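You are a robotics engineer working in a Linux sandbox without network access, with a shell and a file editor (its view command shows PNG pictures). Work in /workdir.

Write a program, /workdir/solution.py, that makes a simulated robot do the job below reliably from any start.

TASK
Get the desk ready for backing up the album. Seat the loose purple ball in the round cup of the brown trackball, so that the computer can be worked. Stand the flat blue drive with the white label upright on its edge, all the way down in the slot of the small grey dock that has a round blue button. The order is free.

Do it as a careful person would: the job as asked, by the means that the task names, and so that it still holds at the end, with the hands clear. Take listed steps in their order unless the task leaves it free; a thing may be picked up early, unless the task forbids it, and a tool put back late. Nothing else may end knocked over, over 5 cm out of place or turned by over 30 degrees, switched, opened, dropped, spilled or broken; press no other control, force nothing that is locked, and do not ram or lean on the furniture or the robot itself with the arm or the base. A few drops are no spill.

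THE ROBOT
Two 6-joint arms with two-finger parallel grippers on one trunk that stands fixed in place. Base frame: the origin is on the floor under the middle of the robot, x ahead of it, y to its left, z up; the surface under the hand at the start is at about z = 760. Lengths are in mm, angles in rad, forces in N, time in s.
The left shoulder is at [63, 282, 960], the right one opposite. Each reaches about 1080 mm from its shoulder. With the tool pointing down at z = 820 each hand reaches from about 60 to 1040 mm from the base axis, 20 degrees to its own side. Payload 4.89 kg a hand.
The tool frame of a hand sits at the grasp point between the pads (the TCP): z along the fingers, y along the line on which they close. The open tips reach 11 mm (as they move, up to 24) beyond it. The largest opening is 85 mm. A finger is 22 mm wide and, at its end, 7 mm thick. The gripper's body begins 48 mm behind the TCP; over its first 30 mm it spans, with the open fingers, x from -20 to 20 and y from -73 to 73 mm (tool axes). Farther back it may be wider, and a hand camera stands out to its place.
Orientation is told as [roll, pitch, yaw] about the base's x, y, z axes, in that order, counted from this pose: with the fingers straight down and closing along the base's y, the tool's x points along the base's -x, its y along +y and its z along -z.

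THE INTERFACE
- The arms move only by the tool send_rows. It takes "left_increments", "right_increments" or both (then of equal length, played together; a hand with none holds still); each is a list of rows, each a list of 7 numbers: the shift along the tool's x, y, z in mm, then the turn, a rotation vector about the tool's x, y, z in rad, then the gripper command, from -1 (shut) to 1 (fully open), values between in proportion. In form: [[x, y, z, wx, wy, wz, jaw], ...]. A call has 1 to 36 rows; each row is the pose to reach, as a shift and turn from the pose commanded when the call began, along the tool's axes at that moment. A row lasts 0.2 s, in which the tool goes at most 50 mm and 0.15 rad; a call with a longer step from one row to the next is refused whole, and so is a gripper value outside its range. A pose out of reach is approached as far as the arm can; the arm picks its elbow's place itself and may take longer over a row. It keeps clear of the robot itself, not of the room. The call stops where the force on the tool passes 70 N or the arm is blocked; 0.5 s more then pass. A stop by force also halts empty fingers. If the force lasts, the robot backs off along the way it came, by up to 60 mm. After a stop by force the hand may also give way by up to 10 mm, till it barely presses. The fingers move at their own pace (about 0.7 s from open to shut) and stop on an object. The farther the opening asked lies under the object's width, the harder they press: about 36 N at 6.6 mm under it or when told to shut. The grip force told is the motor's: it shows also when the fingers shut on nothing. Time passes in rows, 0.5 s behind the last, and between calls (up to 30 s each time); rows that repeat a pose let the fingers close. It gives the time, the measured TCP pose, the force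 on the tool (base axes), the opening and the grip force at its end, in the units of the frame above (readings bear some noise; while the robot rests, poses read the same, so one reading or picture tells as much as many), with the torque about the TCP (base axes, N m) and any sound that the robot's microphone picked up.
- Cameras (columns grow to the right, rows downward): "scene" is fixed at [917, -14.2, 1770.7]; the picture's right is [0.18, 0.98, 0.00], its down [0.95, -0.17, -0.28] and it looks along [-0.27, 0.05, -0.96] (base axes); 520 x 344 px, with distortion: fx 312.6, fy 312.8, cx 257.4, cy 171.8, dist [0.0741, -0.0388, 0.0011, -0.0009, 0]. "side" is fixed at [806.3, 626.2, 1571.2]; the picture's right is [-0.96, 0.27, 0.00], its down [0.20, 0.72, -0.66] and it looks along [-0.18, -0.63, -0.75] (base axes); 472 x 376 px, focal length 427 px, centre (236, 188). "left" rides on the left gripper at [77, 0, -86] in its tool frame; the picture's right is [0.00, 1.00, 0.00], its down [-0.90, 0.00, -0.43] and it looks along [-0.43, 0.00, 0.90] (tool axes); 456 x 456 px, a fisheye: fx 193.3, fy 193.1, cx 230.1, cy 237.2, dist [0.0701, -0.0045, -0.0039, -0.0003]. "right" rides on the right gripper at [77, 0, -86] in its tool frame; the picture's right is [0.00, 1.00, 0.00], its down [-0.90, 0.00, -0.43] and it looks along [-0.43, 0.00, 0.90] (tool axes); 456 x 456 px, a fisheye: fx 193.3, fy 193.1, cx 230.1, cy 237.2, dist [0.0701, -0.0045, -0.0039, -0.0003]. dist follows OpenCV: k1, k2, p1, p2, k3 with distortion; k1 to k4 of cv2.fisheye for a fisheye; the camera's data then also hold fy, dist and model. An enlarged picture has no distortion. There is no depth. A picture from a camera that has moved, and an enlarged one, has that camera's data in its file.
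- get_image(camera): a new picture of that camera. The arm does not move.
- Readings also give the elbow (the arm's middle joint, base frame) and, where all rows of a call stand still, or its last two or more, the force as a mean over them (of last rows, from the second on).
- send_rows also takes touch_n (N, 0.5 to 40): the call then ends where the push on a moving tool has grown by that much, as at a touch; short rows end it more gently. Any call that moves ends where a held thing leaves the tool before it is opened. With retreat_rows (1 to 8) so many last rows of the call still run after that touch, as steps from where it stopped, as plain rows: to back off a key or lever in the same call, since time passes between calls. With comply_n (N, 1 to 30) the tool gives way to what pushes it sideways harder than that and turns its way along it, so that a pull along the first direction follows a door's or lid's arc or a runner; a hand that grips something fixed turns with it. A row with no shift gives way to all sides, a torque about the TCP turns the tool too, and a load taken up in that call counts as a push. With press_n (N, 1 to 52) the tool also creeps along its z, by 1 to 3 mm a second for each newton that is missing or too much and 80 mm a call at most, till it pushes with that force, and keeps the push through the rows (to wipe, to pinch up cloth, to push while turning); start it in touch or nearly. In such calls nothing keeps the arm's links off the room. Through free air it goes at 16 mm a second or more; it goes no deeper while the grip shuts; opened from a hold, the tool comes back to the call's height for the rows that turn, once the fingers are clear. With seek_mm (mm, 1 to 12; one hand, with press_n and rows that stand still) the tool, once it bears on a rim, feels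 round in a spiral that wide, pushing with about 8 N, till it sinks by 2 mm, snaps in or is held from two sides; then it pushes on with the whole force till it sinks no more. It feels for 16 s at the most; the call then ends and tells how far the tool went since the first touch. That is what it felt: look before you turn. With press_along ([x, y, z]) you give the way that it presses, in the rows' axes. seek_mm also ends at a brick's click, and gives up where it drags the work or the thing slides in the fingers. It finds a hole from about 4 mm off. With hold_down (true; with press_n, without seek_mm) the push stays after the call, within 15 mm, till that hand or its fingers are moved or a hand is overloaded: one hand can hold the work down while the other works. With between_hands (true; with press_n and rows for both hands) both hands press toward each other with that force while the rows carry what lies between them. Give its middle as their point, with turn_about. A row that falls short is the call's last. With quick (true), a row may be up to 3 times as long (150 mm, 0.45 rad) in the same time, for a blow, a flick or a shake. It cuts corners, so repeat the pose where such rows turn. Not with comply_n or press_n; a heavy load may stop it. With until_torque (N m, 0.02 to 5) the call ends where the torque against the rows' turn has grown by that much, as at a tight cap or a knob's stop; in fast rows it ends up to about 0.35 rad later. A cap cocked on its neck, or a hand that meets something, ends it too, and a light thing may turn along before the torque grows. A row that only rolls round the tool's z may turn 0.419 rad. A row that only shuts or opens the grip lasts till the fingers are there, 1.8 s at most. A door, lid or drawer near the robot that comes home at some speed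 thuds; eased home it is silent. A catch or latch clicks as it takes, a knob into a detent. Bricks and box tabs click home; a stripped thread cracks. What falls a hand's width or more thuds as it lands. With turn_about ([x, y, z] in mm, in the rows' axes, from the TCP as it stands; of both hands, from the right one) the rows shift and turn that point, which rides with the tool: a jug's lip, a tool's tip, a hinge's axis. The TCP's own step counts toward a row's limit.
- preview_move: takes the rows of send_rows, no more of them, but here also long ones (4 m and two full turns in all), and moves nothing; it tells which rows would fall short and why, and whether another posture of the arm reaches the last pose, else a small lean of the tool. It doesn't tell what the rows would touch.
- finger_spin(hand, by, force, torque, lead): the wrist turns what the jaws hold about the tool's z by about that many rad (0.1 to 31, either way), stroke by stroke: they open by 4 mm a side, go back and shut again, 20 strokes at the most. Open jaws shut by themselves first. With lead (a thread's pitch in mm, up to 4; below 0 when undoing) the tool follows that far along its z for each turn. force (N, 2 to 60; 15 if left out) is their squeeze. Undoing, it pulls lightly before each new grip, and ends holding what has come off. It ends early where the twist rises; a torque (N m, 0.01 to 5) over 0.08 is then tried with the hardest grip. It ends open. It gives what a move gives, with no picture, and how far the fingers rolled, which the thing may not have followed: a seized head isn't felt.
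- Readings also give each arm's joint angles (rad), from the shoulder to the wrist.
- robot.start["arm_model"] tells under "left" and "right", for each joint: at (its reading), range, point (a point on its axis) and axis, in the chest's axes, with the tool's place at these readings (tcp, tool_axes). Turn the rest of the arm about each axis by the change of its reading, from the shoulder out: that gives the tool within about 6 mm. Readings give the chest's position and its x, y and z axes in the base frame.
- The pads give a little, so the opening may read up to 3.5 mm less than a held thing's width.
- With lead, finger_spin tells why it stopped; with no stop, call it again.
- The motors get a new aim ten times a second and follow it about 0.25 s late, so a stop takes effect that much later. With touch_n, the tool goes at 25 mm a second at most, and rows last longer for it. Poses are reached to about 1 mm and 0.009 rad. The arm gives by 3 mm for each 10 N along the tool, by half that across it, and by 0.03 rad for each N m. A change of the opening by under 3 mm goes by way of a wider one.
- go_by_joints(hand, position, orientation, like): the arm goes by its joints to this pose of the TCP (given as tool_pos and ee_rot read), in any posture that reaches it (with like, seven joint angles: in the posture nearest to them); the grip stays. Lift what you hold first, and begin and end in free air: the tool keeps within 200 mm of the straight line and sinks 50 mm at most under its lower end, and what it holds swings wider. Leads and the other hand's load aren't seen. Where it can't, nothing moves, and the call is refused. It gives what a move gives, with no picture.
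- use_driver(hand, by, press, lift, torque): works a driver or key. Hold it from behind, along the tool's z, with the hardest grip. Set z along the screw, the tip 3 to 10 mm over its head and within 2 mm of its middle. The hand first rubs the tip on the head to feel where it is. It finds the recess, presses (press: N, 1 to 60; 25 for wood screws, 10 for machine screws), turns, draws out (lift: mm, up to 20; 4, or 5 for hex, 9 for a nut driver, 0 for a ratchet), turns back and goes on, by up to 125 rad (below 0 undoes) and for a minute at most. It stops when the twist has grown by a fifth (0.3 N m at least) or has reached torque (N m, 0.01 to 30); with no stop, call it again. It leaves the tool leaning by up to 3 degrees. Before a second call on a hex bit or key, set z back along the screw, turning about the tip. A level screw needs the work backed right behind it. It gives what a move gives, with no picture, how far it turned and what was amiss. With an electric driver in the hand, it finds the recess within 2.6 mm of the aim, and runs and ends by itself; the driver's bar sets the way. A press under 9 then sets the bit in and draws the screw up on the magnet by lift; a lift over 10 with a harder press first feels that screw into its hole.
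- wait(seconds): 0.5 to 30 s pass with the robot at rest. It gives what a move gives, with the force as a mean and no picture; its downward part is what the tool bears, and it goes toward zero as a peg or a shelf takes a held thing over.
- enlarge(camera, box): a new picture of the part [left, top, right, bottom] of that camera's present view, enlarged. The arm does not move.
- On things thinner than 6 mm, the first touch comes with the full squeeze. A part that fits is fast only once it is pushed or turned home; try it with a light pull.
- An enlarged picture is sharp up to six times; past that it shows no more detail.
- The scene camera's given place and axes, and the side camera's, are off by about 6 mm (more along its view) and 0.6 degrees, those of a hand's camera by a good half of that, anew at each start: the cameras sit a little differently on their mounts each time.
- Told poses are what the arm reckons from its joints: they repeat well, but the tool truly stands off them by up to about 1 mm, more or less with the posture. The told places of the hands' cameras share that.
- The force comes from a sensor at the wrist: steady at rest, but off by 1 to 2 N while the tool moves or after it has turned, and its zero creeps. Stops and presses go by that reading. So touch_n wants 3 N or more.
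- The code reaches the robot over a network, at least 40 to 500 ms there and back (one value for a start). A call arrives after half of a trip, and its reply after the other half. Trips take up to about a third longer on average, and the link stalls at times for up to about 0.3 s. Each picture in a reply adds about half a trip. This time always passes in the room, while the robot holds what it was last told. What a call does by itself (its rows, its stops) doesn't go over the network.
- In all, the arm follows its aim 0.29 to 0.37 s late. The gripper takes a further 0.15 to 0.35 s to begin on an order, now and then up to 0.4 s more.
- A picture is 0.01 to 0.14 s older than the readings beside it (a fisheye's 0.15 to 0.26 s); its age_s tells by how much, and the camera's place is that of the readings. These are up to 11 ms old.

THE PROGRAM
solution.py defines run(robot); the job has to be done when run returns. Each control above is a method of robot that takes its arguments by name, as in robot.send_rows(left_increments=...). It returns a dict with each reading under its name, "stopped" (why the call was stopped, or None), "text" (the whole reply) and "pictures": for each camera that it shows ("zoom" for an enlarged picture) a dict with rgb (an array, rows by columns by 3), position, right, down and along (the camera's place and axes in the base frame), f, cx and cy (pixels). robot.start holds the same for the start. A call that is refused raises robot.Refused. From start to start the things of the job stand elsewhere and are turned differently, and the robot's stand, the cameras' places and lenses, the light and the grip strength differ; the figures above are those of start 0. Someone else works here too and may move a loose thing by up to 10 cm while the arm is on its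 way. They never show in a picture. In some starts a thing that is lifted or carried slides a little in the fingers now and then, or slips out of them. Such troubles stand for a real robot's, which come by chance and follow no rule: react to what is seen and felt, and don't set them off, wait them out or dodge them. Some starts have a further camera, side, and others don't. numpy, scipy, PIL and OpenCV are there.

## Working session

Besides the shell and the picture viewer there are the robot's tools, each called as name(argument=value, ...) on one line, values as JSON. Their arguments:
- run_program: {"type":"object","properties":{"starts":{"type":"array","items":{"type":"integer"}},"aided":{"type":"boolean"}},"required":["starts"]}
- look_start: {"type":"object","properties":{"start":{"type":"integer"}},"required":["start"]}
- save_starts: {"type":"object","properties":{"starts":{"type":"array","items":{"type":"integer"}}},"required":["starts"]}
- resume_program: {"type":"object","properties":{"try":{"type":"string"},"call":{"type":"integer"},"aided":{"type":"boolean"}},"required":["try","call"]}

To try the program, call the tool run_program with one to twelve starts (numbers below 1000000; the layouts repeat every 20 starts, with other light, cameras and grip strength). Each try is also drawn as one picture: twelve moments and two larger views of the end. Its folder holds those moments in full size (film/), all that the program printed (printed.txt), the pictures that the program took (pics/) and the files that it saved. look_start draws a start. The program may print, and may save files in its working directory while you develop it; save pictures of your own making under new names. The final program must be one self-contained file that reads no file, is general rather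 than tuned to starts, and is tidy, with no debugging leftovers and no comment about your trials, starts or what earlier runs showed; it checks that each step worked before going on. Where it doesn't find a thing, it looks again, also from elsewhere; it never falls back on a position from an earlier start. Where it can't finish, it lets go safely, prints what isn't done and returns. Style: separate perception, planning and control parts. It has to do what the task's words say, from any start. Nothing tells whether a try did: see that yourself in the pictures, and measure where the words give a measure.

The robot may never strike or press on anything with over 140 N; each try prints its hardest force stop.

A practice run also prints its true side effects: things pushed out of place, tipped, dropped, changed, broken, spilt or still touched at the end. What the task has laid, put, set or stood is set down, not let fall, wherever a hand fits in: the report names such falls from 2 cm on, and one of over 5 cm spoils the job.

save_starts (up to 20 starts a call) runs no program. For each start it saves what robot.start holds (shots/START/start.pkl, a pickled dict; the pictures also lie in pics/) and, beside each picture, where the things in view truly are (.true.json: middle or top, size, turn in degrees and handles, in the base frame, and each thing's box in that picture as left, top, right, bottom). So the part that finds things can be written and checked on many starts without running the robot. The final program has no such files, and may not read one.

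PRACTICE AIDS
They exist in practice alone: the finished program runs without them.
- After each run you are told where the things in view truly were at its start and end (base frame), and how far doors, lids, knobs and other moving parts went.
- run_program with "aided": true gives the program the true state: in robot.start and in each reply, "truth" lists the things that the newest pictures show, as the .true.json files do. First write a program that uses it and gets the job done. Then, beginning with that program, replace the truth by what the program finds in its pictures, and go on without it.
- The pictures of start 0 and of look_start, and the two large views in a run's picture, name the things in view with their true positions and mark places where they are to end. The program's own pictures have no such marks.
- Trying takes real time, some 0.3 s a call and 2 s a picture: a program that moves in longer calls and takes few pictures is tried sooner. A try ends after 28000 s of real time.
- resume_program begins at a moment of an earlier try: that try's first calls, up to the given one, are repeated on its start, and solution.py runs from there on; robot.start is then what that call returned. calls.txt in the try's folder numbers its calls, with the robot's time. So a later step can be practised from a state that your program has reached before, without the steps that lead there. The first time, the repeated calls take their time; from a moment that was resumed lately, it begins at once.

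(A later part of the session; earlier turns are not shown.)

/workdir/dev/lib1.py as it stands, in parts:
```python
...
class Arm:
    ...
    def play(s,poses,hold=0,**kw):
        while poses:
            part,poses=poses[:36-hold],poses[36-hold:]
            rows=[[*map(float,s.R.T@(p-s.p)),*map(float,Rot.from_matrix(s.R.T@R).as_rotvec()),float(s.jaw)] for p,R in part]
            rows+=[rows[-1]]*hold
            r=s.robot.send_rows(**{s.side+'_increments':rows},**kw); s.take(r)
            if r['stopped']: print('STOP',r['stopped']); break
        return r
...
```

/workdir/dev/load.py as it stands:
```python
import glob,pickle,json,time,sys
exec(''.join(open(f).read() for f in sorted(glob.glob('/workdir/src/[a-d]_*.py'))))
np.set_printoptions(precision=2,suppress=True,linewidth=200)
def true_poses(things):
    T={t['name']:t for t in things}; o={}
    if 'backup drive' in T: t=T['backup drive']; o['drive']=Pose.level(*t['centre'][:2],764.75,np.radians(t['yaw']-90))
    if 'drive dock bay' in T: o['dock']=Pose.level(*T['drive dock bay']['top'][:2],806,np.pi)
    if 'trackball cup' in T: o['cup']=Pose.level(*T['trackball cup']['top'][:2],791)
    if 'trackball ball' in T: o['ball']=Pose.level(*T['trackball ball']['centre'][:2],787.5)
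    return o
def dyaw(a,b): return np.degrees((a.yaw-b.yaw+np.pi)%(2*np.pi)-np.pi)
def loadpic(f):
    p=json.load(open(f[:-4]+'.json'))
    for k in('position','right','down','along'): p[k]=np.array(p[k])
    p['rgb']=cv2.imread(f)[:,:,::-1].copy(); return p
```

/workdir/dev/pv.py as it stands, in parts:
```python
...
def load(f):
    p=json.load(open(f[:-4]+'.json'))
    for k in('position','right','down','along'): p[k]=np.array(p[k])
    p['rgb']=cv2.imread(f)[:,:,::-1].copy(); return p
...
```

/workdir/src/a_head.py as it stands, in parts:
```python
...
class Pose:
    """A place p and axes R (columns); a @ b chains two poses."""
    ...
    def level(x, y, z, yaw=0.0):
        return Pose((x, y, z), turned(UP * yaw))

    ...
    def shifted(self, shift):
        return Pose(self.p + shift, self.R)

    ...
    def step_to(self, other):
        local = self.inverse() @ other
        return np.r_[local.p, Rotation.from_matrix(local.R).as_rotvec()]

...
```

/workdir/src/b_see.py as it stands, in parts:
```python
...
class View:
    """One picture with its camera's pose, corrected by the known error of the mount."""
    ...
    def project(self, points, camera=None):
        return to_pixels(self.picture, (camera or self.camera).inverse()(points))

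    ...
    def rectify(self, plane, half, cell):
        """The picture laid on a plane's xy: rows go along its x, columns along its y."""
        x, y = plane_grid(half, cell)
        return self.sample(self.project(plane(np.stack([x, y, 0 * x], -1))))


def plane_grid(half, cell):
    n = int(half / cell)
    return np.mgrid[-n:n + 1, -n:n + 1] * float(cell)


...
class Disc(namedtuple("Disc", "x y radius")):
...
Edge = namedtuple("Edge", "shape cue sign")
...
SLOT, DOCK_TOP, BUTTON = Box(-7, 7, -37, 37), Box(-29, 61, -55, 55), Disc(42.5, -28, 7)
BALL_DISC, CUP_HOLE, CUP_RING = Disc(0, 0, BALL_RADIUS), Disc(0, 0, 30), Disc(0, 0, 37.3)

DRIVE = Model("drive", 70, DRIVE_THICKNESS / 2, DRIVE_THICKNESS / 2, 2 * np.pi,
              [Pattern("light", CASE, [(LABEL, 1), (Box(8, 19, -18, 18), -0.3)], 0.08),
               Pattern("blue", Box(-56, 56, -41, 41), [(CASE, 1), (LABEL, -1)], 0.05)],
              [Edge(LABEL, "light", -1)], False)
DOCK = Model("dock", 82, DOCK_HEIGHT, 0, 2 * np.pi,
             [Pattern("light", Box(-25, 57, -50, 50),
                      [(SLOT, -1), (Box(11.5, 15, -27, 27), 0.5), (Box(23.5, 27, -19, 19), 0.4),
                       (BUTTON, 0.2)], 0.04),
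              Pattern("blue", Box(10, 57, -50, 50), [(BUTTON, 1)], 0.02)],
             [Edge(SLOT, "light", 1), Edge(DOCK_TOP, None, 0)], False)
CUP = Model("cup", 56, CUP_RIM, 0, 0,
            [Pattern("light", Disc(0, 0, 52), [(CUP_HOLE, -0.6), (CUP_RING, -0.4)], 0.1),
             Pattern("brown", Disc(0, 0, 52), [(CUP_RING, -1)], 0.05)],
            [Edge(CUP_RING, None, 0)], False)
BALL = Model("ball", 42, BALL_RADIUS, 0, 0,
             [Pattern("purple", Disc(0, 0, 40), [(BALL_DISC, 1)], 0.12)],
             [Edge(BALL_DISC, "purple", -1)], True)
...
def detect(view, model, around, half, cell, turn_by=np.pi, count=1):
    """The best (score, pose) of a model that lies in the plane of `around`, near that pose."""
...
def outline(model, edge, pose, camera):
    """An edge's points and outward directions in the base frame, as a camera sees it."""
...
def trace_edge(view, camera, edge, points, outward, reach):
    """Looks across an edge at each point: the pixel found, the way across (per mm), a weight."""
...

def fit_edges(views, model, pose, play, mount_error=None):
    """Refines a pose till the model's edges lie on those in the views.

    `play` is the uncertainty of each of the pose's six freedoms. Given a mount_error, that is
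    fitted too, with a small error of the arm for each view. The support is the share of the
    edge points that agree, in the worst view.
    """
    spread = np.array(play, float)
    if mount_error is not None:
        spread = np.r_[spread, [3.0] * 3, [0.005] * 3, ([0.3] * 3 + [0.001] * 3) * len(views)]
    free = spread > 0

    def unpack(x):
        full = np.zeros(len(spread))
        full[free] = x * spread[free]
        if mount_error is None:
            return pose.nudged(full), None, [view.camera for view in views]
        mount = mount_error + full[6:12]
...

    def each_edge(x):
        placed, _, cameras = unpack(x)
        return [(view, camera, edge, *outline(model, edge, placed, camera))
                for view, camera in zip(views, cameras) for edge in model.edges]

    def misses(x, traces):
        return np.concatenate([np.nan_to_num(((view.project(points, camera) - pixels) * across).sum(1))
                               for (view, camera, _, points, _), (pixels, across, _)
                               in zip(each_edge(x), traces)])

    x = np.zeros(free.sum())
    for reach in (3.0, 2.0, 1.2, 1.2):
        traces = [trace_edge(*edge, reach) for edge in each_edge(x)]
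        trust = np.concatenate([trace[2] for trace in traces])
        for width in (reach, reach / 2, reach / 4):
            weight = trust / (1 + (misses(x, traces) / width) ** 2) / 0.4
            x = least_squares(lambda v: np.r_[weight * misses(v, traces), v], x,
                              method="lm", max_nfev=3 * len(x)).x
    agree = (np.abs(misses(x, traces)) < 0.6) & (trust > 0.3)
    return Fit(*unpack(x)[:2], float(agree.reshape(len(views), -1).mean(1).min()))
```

```bash
cd /workdir; cat > dev/t_fine.py <<'E'
exec(open('/workdir/dev/load.py').read())
rng=np.random.default_rng(0)
for f in sorted(glob.glob('runs/004_*/data.pkl')):
    d=pickle.load(open(f,'rb')); T=true_poses(d['start']['truth']); t0=time.time(); print(f)
    mounts={}
    for m,play in((DOCK,[5,5,2,0,0,.05]),(CUP,[5,5,2,0,0,0])):
        views=[View(d[f'{m.name}{i}']) for i in range(3)]
        singles=[]
        for v in views:
            (s,p),=detect(v,m,T[m.name].shifted([*rng.normal(0,10,2),0]),45,1.5,0.15)
            r=fit_edges([v],m,p,[5,5,4,0,0,play[5]]); singles.append(r.pose)
            print(f'   {m.name} {s:.2f}',p.p-T[m.name].p,r.pose.p-T[m.name].p,f'{dyaw(r.pose,T[m.name]):.2f} {r.support:.2f}')
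        r=fit_edges(views,m,T[m.name].shifted(np.mean([s.p for s in singles],0)-T[m.name].p),play,np.zeros(6),singles); mounts[m.name]=r.mount_error
        print('  =>',m.name,r.pose.p-T[m.name].p,f'{dyaw(r.pose,T[m.name]):.2f} {r.support:.2f}',r.mount_error[:3],np.degrees(r.mount_error[3:]),f'{time.time()-t0:.1f}s')
    for m,k,play in((DRIVE,'dock',[5,5,.5,0,0,.1]),(BALL,'cup',[5,5,.5,0,0,0])):
        v=View(d[m.name],mounts[k]); (s,p),=detect(v,m,T[m.name].shifted([*rng.normal(0,10,2),0]),45,1.5)
        r=fit_edges([v],m,p,play); print(f'  => {m.name} {s:.2f}',p.p-T[m.name].p,r.pose.p-T[m.name].p,f'{dyaw(r.pose,T[m.name]):.2f} {r.support:.2f}')
E
python3 - <<'E'
import re
s=open('/workdir/src/b_see.py').read()
s=s.replace('''def fit_edges(views, model, pose, play, mount_error=None):''','''def fit_edges(views, model, pose, play, mount_error=None, seen_at=None):''')
s=s.replace('''    `play` is the uncertainty of each of the pose's six freedoms. Given a mount_error, that is
    fitted too, with a small error of the arm for each view. The support is the share of the
    edge points that agree, in the worst view.
''','''    `play` is the uncertainty of each of the pose's six freedoms. Given a mount_error, that is
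    fitted too, with a small error of the arm for each view; `seen_at` then holds the pose that
    each view gave alone. The support is the share of edge points that agree, in the worst view.
''')
s=s.replace('''    def each_edge(x):
        placed, _, cameras = unpack(x)
        return [(view, camera, edge, *outline(model, edge, placed, camera))
                for view, camera in zip(views, cameras) for edge in model.edges]
''','''    def each_edge(x, poses=None):
        placed, _, cameras = unpack(x)
        return [(view, camera, edge, *outline(model, edge, where, camera))
                for view, camera, where in zip(views, cameras, poses or [placed] * len(views))
                for edge in model.edges]
''')
s=s.replace('''    for reach in (3.0, 2.0, 1.2, 1.2):
        traces = [trace_edge(*edge, reach) for edge in each_edge(x)]
''','''    for reach, poses in ((3.0, seen_at), (2.0, None), (1.2, None), (1.2, None)):
        traces = [trace_edge(*edge, reach) for edge in each_edge(x, poses)]
''')
open('/workdir/src/b_see.py','w').write(s)
E
python3 dev/t_fine.py
```

```text
runs/004_start20/data.pkl
   dock 0.80 [-0.24  4.68  0.  ] [-2.16  2.02  4.44] -0.04 1.00
   dock 0.71 [-1.1  -1.95  0.  ] [-2.81 -2.35  4.41] 0.06 0.99
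   dock 0.80 [5.14 2.12 0.  ] [ 0.42 -0.14  6.02] -0.01 1.00
  => dock [-1.91 -0.12  4.82] 0.06 0.99 [ 1.08 -1.7  -0.93] [ 0.13 -0.16 -0.14] 1.8s
   cup 0.63 [-3.46  0.47  0.  ] [-0.53  2.15 -8.53] 0.00 1.00
   cup 0.69 [0.46 0.85 0.  ] [ 1.81 -0.54 -7.59] 0.00 1.00
   cup 0.55 [-0.23  3.41  0.  ] [ 2.04  2.4  -7.47] 0.00 1.00
  => cup [ 0.86  1.09 -7.87] 0.00 1.00 [-0.83 -1.38 -0.65] [-0.08 -0.12 -0.08] 2.3s
  => drive 0.78 [2.39 0.72 0.  ] [1.15 1.18 0.97] -0.12 1.00
  => ball 0.82 [-1.96  0.18  0.  ] [-1.58 -0.12 -0.73] 0.00 0.51
runs/004_start21/data.pkl
   dock 0.77 [ 0.56 -0.16  0.  ] [-0.06 -1.14 -0.73] 0.04 0.99
   dock 0.73 [1.12 1.43 0.  ] [1.35 0.92 0.09] 0.22 1.00
   dock 0.79 [-1.29  1.66  0.  ] [-0.96  1.26 -0.42] 0.26 1.00
  => dock [ 0.26  0.17 -0.29] 0.12 0.99 [-1.37 -0.31  0.15] [-0.35  0.06  0.09] 2.2s
   cup 0.66 [-5.15 -3.98  0.  ] [-3.6  -3.48 -6.1 ] 0.00 1.00
   cup 0.71 [6.03 3.94 0.  ] [ 6.34  2.13 -3.55] 0.00 1.00
   cup 0.57 [-4.43  5.78  0.  ] [-2.43  5.95 -5.17] 0.00 1.00
  => cup [ 0.63  0.56 -4.88] 0.00 1.00 [-4.63  2.13  1.12] [-0.12 -0.18 -0.11] 2.8s
  => drive 0.80 [1.42 2.2  0.  ] [ 3.14  2.94 -2.32] 0.10 1.00
  => ball 0.81 [0.4  0.91 0.  ] [-0.96  0.23 -0.97] 0.00 0.60
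runs/004_start22/data.pkl
   dock 0.78 [2.91 3.91 0.  ] [ 3.06  2.18 -0.57] -0.09 1.00
   dock 0.66 [-3.85  0.55  0.  ] [-3.01  0.02 -2.9 ] 0.12 1.00
   dock 0.79 [ 0.96 -2.8   0.  ] [ 1.48 -2.76 -0.87] -0.11 1.00
  => dock [ 0.25  0.43 -1.42] 0.06 1.00 [ 2.97 -1.67 -0.71] [-0.21  0.11 -0.05] 1.8s
   cup 0.65 [-2.66 -0.07  0.  ] [-0.43  1.53 -7.18] 0.00 1.00
   cup 0.73 [-0.59  0.14  0.  ] [ 0.33 -1.09 -7.12] 0.00 1.00
   cup 0.55 [-0.04  1.81  0.  ] [ 1.46  0.55 -6.77] 0.00 0.97
  => cup [ 0.22  0.26 -7.06] 0.00 0.98 [-0.76 -0.99 -0.55] [0.04 0.08 0.01] 2.5s
  => drive 0.78 [-0.4   1.33  0.  ] [ 2.97  2.12 -3.23] -0.29 1.00
  => ball 0.81 [-1.92  0.1   0.  ] [-1.91 -0.67 -1.26] 0.00 0.56
runs/004_start23/data.pkl
   dock 0.81 [3.02 2.65 0.  ] [2.16 1.51 0.14] 0.06 1.00
   dock 0.74 [-2.43 -0.08  0.  ] [-2.71 -0.43 -1.65] 0.24 1.00
   dock 0.80 [ 1.46 -2.44  0.  ] [ 0.93 -2.74 -0.52] 0.15 0.98
  => dock [-0.08 -0.07 -0.66] 0.11 0.98 [ 2.4  -1.03 -0.41] [-0.16  0.09  0.08] 1.9s
   cup 0.67 [-3.88 -2.05  0.  ] [-2.48 -1.11 -4.11] 0.00 1.00
   cup 0.72 [1.3  0.96 0.  ] [ 1.11 -0.82 -3.29] 0.00 1.00
   cup 0.59 [-2.84  2.38  0.  ] [-1.07  1.52 -4.04] 0.00 1.00
  => cup [-0.78 -0.49 -3.74] 0.00 1.00 [-2.11 -0.63 -0.15] [-0.23  0.05  0.01] 2.4s
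  => drive 0.85 [-0.28 -0.32  0.  ] [ 2.87  0.79 -2.79] 0.11 1.00
  => ball 0.83 [-0.61 -0.46  0.  ] [-0.79  0.13 -1.43] 0.00 0.98
runs/004_start24/data.pkl
   dock 0.78 [ 0.29 -1.09  0.  ] [-2.02 -4.57  5.34] 0.19 0.99
   dock 0.73 [0.83 2.7  0.  ] [-1.6   2.77  5.43] 0.30 1.00
   dock 0.81 [-4.17  0.46  0.  ] [-6.24 -0.59  3.98] 0.12 1.00
  => dock [-2.6  -0.83  4.99] 0.17 0.99 [-1.4   3.74  1.85] [0.14 0.21 0.14] 2.3s
   cup 0.68 [ 2.02 -0.66  0.  ] [ 2.36 -0.98  0.36] 0.00 1.00
   cup 0.75 [-0.46  1.32  0.  ] [-0.95  1.02 -0.63] 0.00 1.00
   cup 0.58 [ 0.22 -1.2   0.  ] [-0.33 -2.12 -0.42] 0.00 1.00
  => cup [ 0.53 -0.38 -0.14] 0.00 1.00 [ 1.15 -0.08  0.15] [-0.27  0.18  0.03] 2.9s
  => drive 0.83 [0.57 0.09 0.  ] [-0.39 -0.44  0.63] 0.66 1.00
  => ball 0.74 [1.99 0.52 0.  ] [1.68 0.23 0.19] 0.00 0.71
runs/004_start25/data.pkl
   dock 0.80 [ 0.39 -0.33  0.  ] [-1.32 -3.31  5.47] 0.06 1.00
   dock 0.75 [2.22 4.09 0.  ] [-0.36  3.45  6.26] 0.29 1.00
   dock 0.81 [-2.28  1.8   0.  ] [-5.24  0.87  4.49] 0.08 1.00
  => dock [-1.71  0.23  5.49] 0.02 1.00 [-1.36  2.87  1.55] [-0.06  0.07  0.17] 1.8s
   cup 0.66 [-3.19 -3.55  0.  ] [-1.02 -2.96 -6.09] 0.00 1.00
   cup 0.72 [1.45 1.89 0.  ] [ 2.8  -0.16 -5.37] 0.00 1.00
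   cup 0.57 [-4.37  2.24  0.  ] [-1.58  0.8  -6.1 ] 0.00 1.00
  => cup [ 0.36 -1.13 -5.8 ] 0.00 1.00 [-2.19  1.02  0.63] [-0.15  0.08  0.02] 2.4s
  => drive 0.79 [2.37 0.87 0.  ] [1.4  0.51 1.41] -0.08 1.00
  => ball 0.81 [-0.5  -1.69  0.  ] [-0.87 -1.04 -1.32] 0.00 0.51
runs/004_start26/data.pkl
   dock 0.77 [0.11 0.14 0.  ] [-0.87 -1.16  0.77] 0.20 0.96
   dock 0.74 [ 1.59 -0.52  0.  ] [ 1.04 -1.03  1.87] 0.12 1.00
   dock 0.78 [0.53 0.9  0.  ] [-0.81  0.91  1.36] 0.33 1.00
  => dock [-0.18 -0.68  1.32] 0.08 0.96 [-1.35  0.51  0.14] [ 0.13 -0.03  0.15] 1.8s
   cup 0.67 [-1.64 -1.74  0.  ] [-2.1  -1.7   2.51] 0.00 1.00
   cup 0.74 [2.73 2.2  0.  ] [1.66 1.49 2.71] 0.00 1.00
   cup 0.59 [-1.13  3.21  0.  ] [-1.69  2.81  2.23] 0.00 1.00
  => cup [-0.43  0.48  2.52] 0.00 1.00 [-2.4   1.01  0.59] [-0.08  0.09 -0.01] 2.3s
  => drive 0.82 [0.29 1.19 0.  ] [ 1.68  2.62 -1.59] 0.92 1.00
  => ball 0.76 [ 1.68 -0.41  0.  ] [1.13 0.27 1.45] 0.00 0.90
runs/004_start27/data.pkl
   dock 0.82 [2.24 5.02 0.  ] [0.69 1.26 5.83] 0.13 1.00
   dock 0.77 [-5.06 -0.08  0.  ] [-6.15 -0.61  3.32] 0.29 1.00
   dock 0.83 [ 0.71 -3.24  0.  ] [-1.81 -4.35  4.68] 0.14 1.00
  => dock [-2.58 -0.54  4.6 ] 0.19 1.00 [ 3.26 -0.63 -0.22] [-0.1   0.16  0.06] 1.7s
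   cup 0.67 [ 0.94 -0.35  0.  ] [ 2.21  0.08 -3.4 ] 0.00 1.00
   cup 0.71 [-1.12  2.44  0.  ] [-0.09  1.71 -3.74] 0.00 1.00
   cup 0.58 [-0.74  0.73  0.  ] [ 0.35 -0.34 -4.03] 0.00 1.00
  => cup [ 0.96  0.67 -3.67] 0.00 1.00 [ 1.12 -0.11  0.15] [-0.24  0.01 -0.05] 2.4s
  => drive 0.78 [-0.31 -0.27  0.  ] [ 0.1  -0.06  0.01] -0.07 1.00
  => ball 0.79 [ 0.77 -0.42  0.  ] [ 0.46  0.28 -1.07] 0.00 0.99
runs/004_start28/data.pkl
   dock 0.77 [-1.19  0.2   0.  ] [-2.82 -1.75  2.96] -0.15 0.99
   dock 0.74 [3.07 1.18 0.  ] [1.15 0.66 4.77] 0.13 1.00
   dock 0.81 [0.59 4.22 0.  ] [-2.31  2.29  3.66] 0.04 1.00
  => dock [-1.17 -0.01  3.85] 0.07 0.99 [-2.18  0.52  0.33] [-0.11 -0.03 -0.08] 2.0s
   cup 0.65 [-0.14 -0.08  0.  ] [ 0.94  0.28 -5.9 ] 0.00 1.00
   cup 0.72 [-0.98  1.    0.  ] [-0.61  0.13 -6.09] 0.00 1.00
   cup 0.56 [-1.15  0.29  0.  ] [ 0.22 -0.47 -6.01] 0.00 1.00
  => cup [ 0.17  0.1  -5.99] 0.00 1.00 [ 0.27 -0.47 -0.15] [-0.11  0.12  0.03] 2.6s
  => drive 0.78 [2.16 1.12 0.  ] [1.15 1.1  0.29] -0.33 1.00
  => ball 0.82 [-0.79  0.83  0.  ] [-0.95  0.56 -2.14] 0.00 0.96
runs/004_start29/data.pkl
   dock 0.74 [0.19 2.41 0.  ] [ 1.84  2.12 -4.3 ] -0.03 1.00
   dock 0.63 [-1.02 -1.09  0.  ] [-0.03 -1.75 -5.13] 0.18 0.99
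   dock 0.78 [ 0.96 -4.2   0.  ] [ 3.29 -1.05 -3.74] -0.03 1.00
  => dock [ 1.3  -0.04 -4.46] 0.01 0.99 [ 0.61 -1.71 -0.92] [0.02 0.12 0.08] 1.7s
   cup 0.66 [1.61 2.33 0.  ] [ 1.74  2.04 -1.96] 0.00 1.00
   cup 0.74 [-1.    0.89  0.  ] [-0.77 -0.9  -2.57] 0.00 1.00
   cup 0.57 [1.38 0.15 0.  ] [ 1.94 -0.84 -1.65] 0.00 0.98
  => cup [ 0.73  0.32 -2.13] 0.00 0.98 [ 0.58 -1.11 -0.6 ] [0.08 0.14 0.05] 2.3s
  => drive 0.80 [-0.9  0.6  0. ] [0.22 1.09 0.  ] 0.41 0.50
  => ball 0.81 [1.64 0.02 0.  ] [ 0.97  0.39 -0.65] 0.00 0.96
```

```bash
cd /workdir; cat > dev/t_ball.py <<'E'
exec(open('/workdir/dev/load.py').read())
ims=[]
for f in sorted(glob.glob('runs/004_*/data.pkl')):
    d=pickle.load(open(f,'rb')); T=true_poses(d['start']['truth'])
    views=[View(d[f'cup{i}']) for i in range(3)]
    singles=[fit_edges([v],CUP,detect(v,CUP,T['cup'],20,1.5)[0][1],[5,5,5,0,0,0]).pose for v in views]
    r=fit_edges(views,CUP,T['cup'],[5,5,.3,0,0,0],np.zeros(6),singles)
    v=View(d['ball'],r.mount_error); (s,p),=detect(v,BALL,T['ball'],20,1.5)
    line=f"{r.pose.p-T['cup'].p} {r.mount_error[:3]}"
    for e in(Edge(BALL_DISC,'purple',-1),Edge(BALL_DISC,None,0)):
        m=BALL._replace(edges=[e]); q=fit_edges([v],m,p,[5,5,10,0,0,0]); line+=f" | {q.pose.p-T['ball'].p} {q.support:.2f}"
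        px,_,w=trace_edge(v,v.camera,e,*outline(m,e,q.pose,v.camera),2.0)
        c=v.project(q.pose.p); im=cv2.resize(d['ball']['rgb'],None,fx=2,fy=2,interpolation=cv2.INTER_CUBIC)
        for a,b in zip(px,w): cv2.circle(im,tuple(np.round(a*2+.5).astype(int)),1,(0,255,0) if b>.3 else (255,0,0),-1)
        x,y=(c*2).astype(int); ims.append(im[y-165:y+165,x-165:x+165])
    print(line)
cv2.imwrite('dev/t.png',np.vstack([np.hstack(ims[i:i+4]) for i in(0,4,8)])[:,:,::-1])
E
sed -i 's/spread = np.r_\[spread, \[3.0\] \* 3, /spread = np.r_[spread, 3.0, 3.0, 5.0, /' src/b_see.py; python3 dev/t_ball.py
```

```text
[-0.71  1.15 -0.04] [-0.84  1.85 -7.9 ] | [0.34 1.04 0.51] 0.96 | [-0.4   0.84  2.72] 0.95
[-0.36  0.53 -0.03] [-4.64  4.14 -3.36] | [0.45 0.47 0.76] 0.96 | [-0.51  0.1   3.74] 0.95
[-1.18  0.4  -0.03] [-0.73  1.92 -7.04] | [-0.31  0.09  0.78] 0.91 | [ 1.61 -0.16 -1.78] 0.84
[-1.53 -0.5  -0.02] [-2.1   0.92 -3.59] | [-0.48  0.13  1.21] 0.95 | [-0.87  0.11  2.96] 0.98
[ 0.5  -0.38  0.  ] [ 1.15 -0.02  0.03] | [0.28 0.08 3.13] 0.70 | [ 1.18 -0.12  2.48] 0.98
[-0.8  -1.07 -0.03] [-2.17  3.45 -4.68] | [ 0.82 -0.68  0.39] 0.94 | [-0.1  -1.29  2.2 ] 0.84
[0.07 0.49 0.01] [-2.4  -0.03  2.91] | [0.74 0.16 0.24] 0.95 | [-0.04  0.09  2.94] 0.98
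[ 0.22  0.66 -0.02] [ 1.13  1.42 -3.22] | [0.92 0.25 1.49] 0.93 | [0.92 0.1  1.89] 0.99
[-1.03  0.15 -0.03] [ 0.29  2.01 -5.65] | [-0.26  0.39  1.47] 0.96 | [-0.15  0.07  1.54] 1.00
[ 0.3   0.36 -0.01] [ 0.59 -0.23 -2.57] | [1.21 0.24 0.83] 0.87 | [0.79 0.32 2.5 ] 0.95
```

View /workdir/dev/t.png

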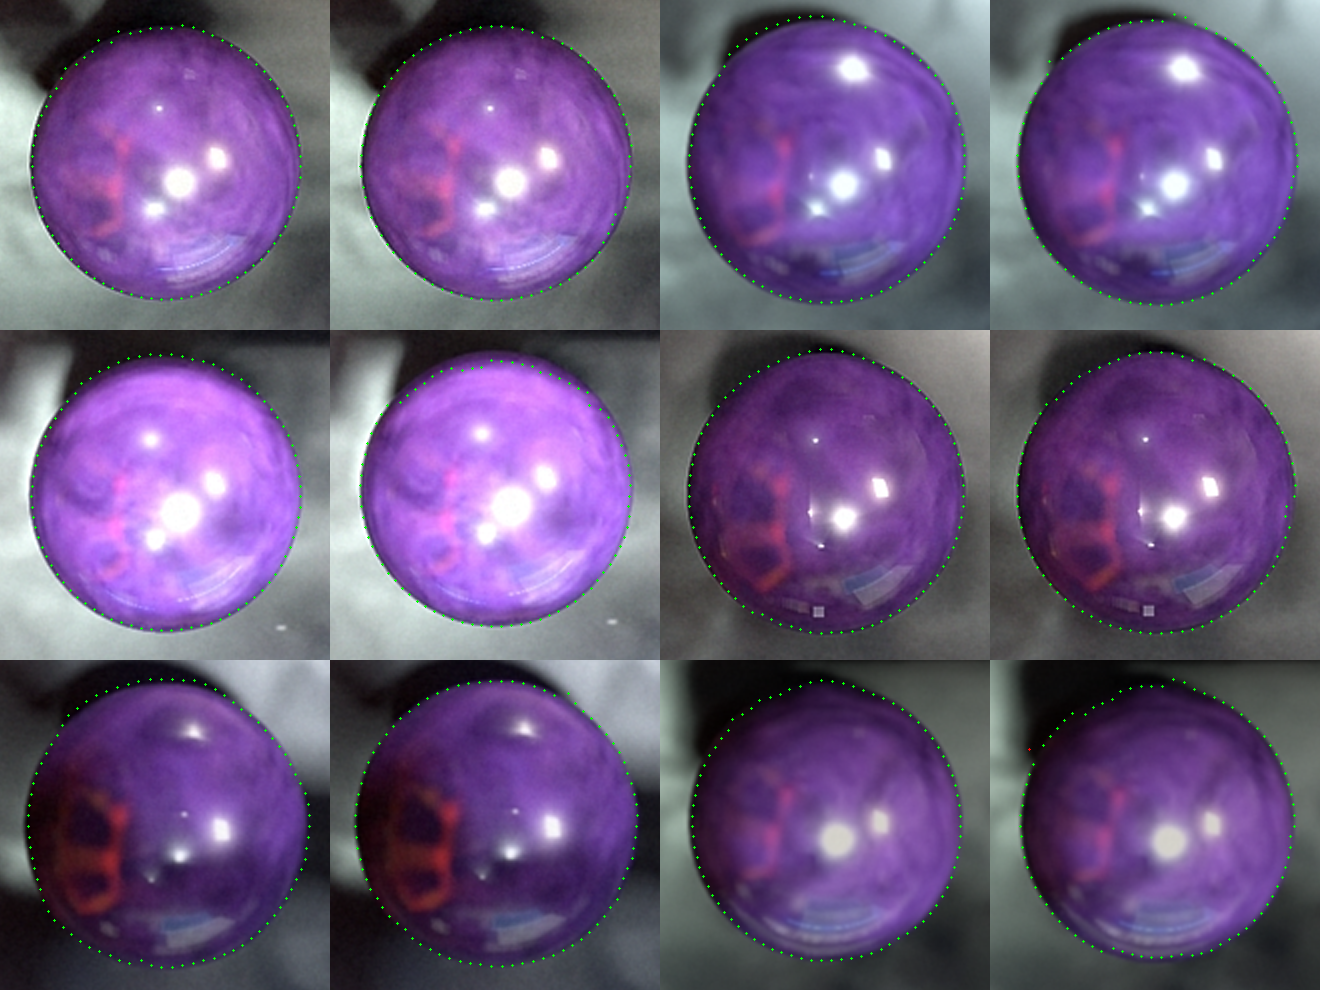

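```bash
cd /workdir; sed -i 's/Disc(0, 0, 37.3)/Disc(0, 0, 37)/' src/b_see.py; cat > dev/t_fine.py <<'E'
exec(open('/workdir/dev/load.py').read())
for f in sorted(glob.glob('runs/004_*/data.pkl')):
    d=pickle.load(open(f,'rb')); T=true_poses(d['start']['truth']); m=DOCK
    views=[View(d[f'{m.name}{i}']) for i in range(3)]
    singles=[fit_edges([v],m,detect(v,m,T[m.name],20,1.5,.15)[0][1],[5,5,5,0,0,.05]).pose for v in views]
    r=fit_edges(views,m,T[m.name],[5,5,.5,0,0,.05],np.zeros(6),singles)
    line=f"{r.pose.p-T[m.name].p} {dyaw(r.pose,T[m.name]):.2f} {r.support:.2f} {r.mount_error[:3]}"
    m=DRIVE; v=View(d[m.name],r.mount_error); (s,p),=detect(v,m,T[m.name],45,1.5)
    for play in([5,5,.5,0,0,.1],[5,5,10,0,0,.1],[5,5,10,.1,.1,.1]):
        q=fit_edges([v],m,p,play); line+=f" | {q.pose.p-T[m.name].p} {np.degrees(T[m.name].step_to(q.pose)[3:]).round(1)} {q.support:.2f}"
    print(line)
E
python3 dev/t_fine.py
cat > dev/t_bare.py <<'E'
exec(open('/workdir/dev/load.py').read())
def clutter(view,centre,half,cell=3):
    rgb,inside=view.rectify(centre,half,cell)
    L=np.log(rgb+10); light=L.mean(-1); chans=[light,2.5*(L[...,2]-L[...,0]),2.5*(L[...,1]-light)]
    x,y=plane_grid(30,cell); best=np.zeros(light.shape,np.float32)
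    for yaw in np.arange(0,np.pi,np.pi/24):
        u,v=np.cos(yaw)*x+np.sin(yaw)*y,np.cos(yaw)*y-np.sin(yaw)*x
        k=v*np.exp(-v*v/18)*np.exp(-(u/25)**4); k=(k/np.abs(k).sum()*2).astype(np.float32)
        best=np.maximum(best,np.sqrt(sum(cv2.filter2D(c,-1,k)**2 for c in chans)))
    return rgb,best,inside
ims=[]
fs=[pickle.load(open(f,'rb'))['scene'] for f in sorted(glob.glob('runs/004_*/data.pkl'))]+[pickle.load(open(f'shots/{s}/start.pkl','rb'))['pictures']['scene'] for s in(2,5,8,15,16)]
for p in fs:
    rgb,b,ins=clutter(View(p),Pose.level(780,80,775),480)
    im=(255*(rgb/255)**.6); im[b>.2]=im[b>.2]*.4+[150,150,0]; im[b>.3]=[255,0,0]; ims.append(im[30:-30].astype(np.uint8))
cv2.imwrite('dev/t.png',np.vstack([np.hstack(ims[i:i+5]) for i in(0,5,10)])[:,:,::-1])
E
python3 dev/t_bare.py
```

```text
[-0.21  0.05  0.08] 0.06 0.99 [ 1.06 -3.88  3.61] | [ 2.82  1.58 -1.95] [ 0.   0.  -0.1] 1.00 | [ 3.6   1.94 -2.88] [ 0.   0.  -0.1] 1.00 | [ 3.8   2.06 -3.05] [ 0.3  0.1 -0. ] 1.00
[ 0.16  0.15 -0.  ] 0.12 0.99 [-1.36 -0.19 -0.12] | [ 3.06  2.91 -2.16] [0.  0.  0.1] 1.00 | [ 3.71  3.15 -2.88] [0.  0.  0.2] 1.00 | [-4.66  1.47  5.85] [-1.3 -2.6  1.1] 0.98
[-0.26  0.41 -0.01] 0.06 1.00 [ 2.97 -1.03 -2.07] | [ 2.83  2.04 -2.78] [ 0.   0.  -0.3] 1.00 | [ 3.89  2.39 -3.94] [ 0.   0.  -0.3] 1.00 | [ 3.74  2.33 -3.77] [-0.  -0.1 -0.4] 1.00
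[-0.32 -0.11 -0.  ] 0.11 0.98 [ 2.41 -0.73 -1.04] | [ 2.65  0.72 -2.41] [0.  0.  0.1] 1.00 | [ 3.25  0.92 -3.15] [0.  0.  0.1] 1.00 | [ 3.13  0.88 -3.07] [-0.   0.1  0.1] 1.00
[-0.79 -0.66  0.04] 0.17 0.99 [-1.41  1.51  6.62] | [ 1.69  0.18 -2.75] [0.  0.  0.7] 1.00 | [ 2.33  0.4  -3.58] [0.  0.  0.7] 1.00 | [ 2.29  0.41 -3.58] [0.1 0.1 0.7] 1.00
[0.26 0.42 0.06] 0.02 1.00 [-1.39  0.43  6.78] | [ 3.6   0.97 -2.24] [ 0.   0.  -0.1] 1.00 | [ 4.25  1.14 -2.96] [ 0.   0.  -0.1] 1.00 | [ 4.42  1.18 -3.13] [ 0.1  0.  -0.1] 1.00
[ 0.28 -0.6   0.02] 0.08 0.96 [-1.36 -0.07  1.39] | [ 2.12  2.76 -2.35] [0.  0.  0.9] 1.00 | [ 2.78  3.1  -3.22] [0.  0.  0.9] 1.00 | [ 2.96  3.21 -3.42] [ 0.2 -0.   1. ] 1.00
[-0.94 -0.28  0.07] 0.19 1.00 [ 3.25 -2.68  4.14] | [ 1.59  0.51 -2.78] [ 0.  0. -0.] 1.00 | [ 2.64  0.84 -3.96] [ 0.   0.  -0.1] 1.00 | [ 2.48  0.77 -3.76] [ 0.  -0.2 -0.2] 1.00
[0.2  0.14 0.05] 0.06 0.99 [-2.2  -1.17  3.98] | [ 2.53  1.67 -2.2 ] [ 0.   0.  -0.4] 1.00 | [ 3.19  1.97 -2.95] [ 0.   0.  -0.3] 1.00 | [ 3.38  2.04 -3.12] [ 0.2  0.  -0.4] 1.00
[-0.31 -0.1  -0.05] 0.01 0.99 [ 0.63  0.27 -5.16] | [ 2.71  0.43 -2.06] [0.  0.  0.5] 1.00 | [ 3.41  0.6  -2.87] [0.  0.  0.6] 1.00 | [ 3.37  0.61 -2.81] [ 0.4 -0.   0.7] 1.00
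```

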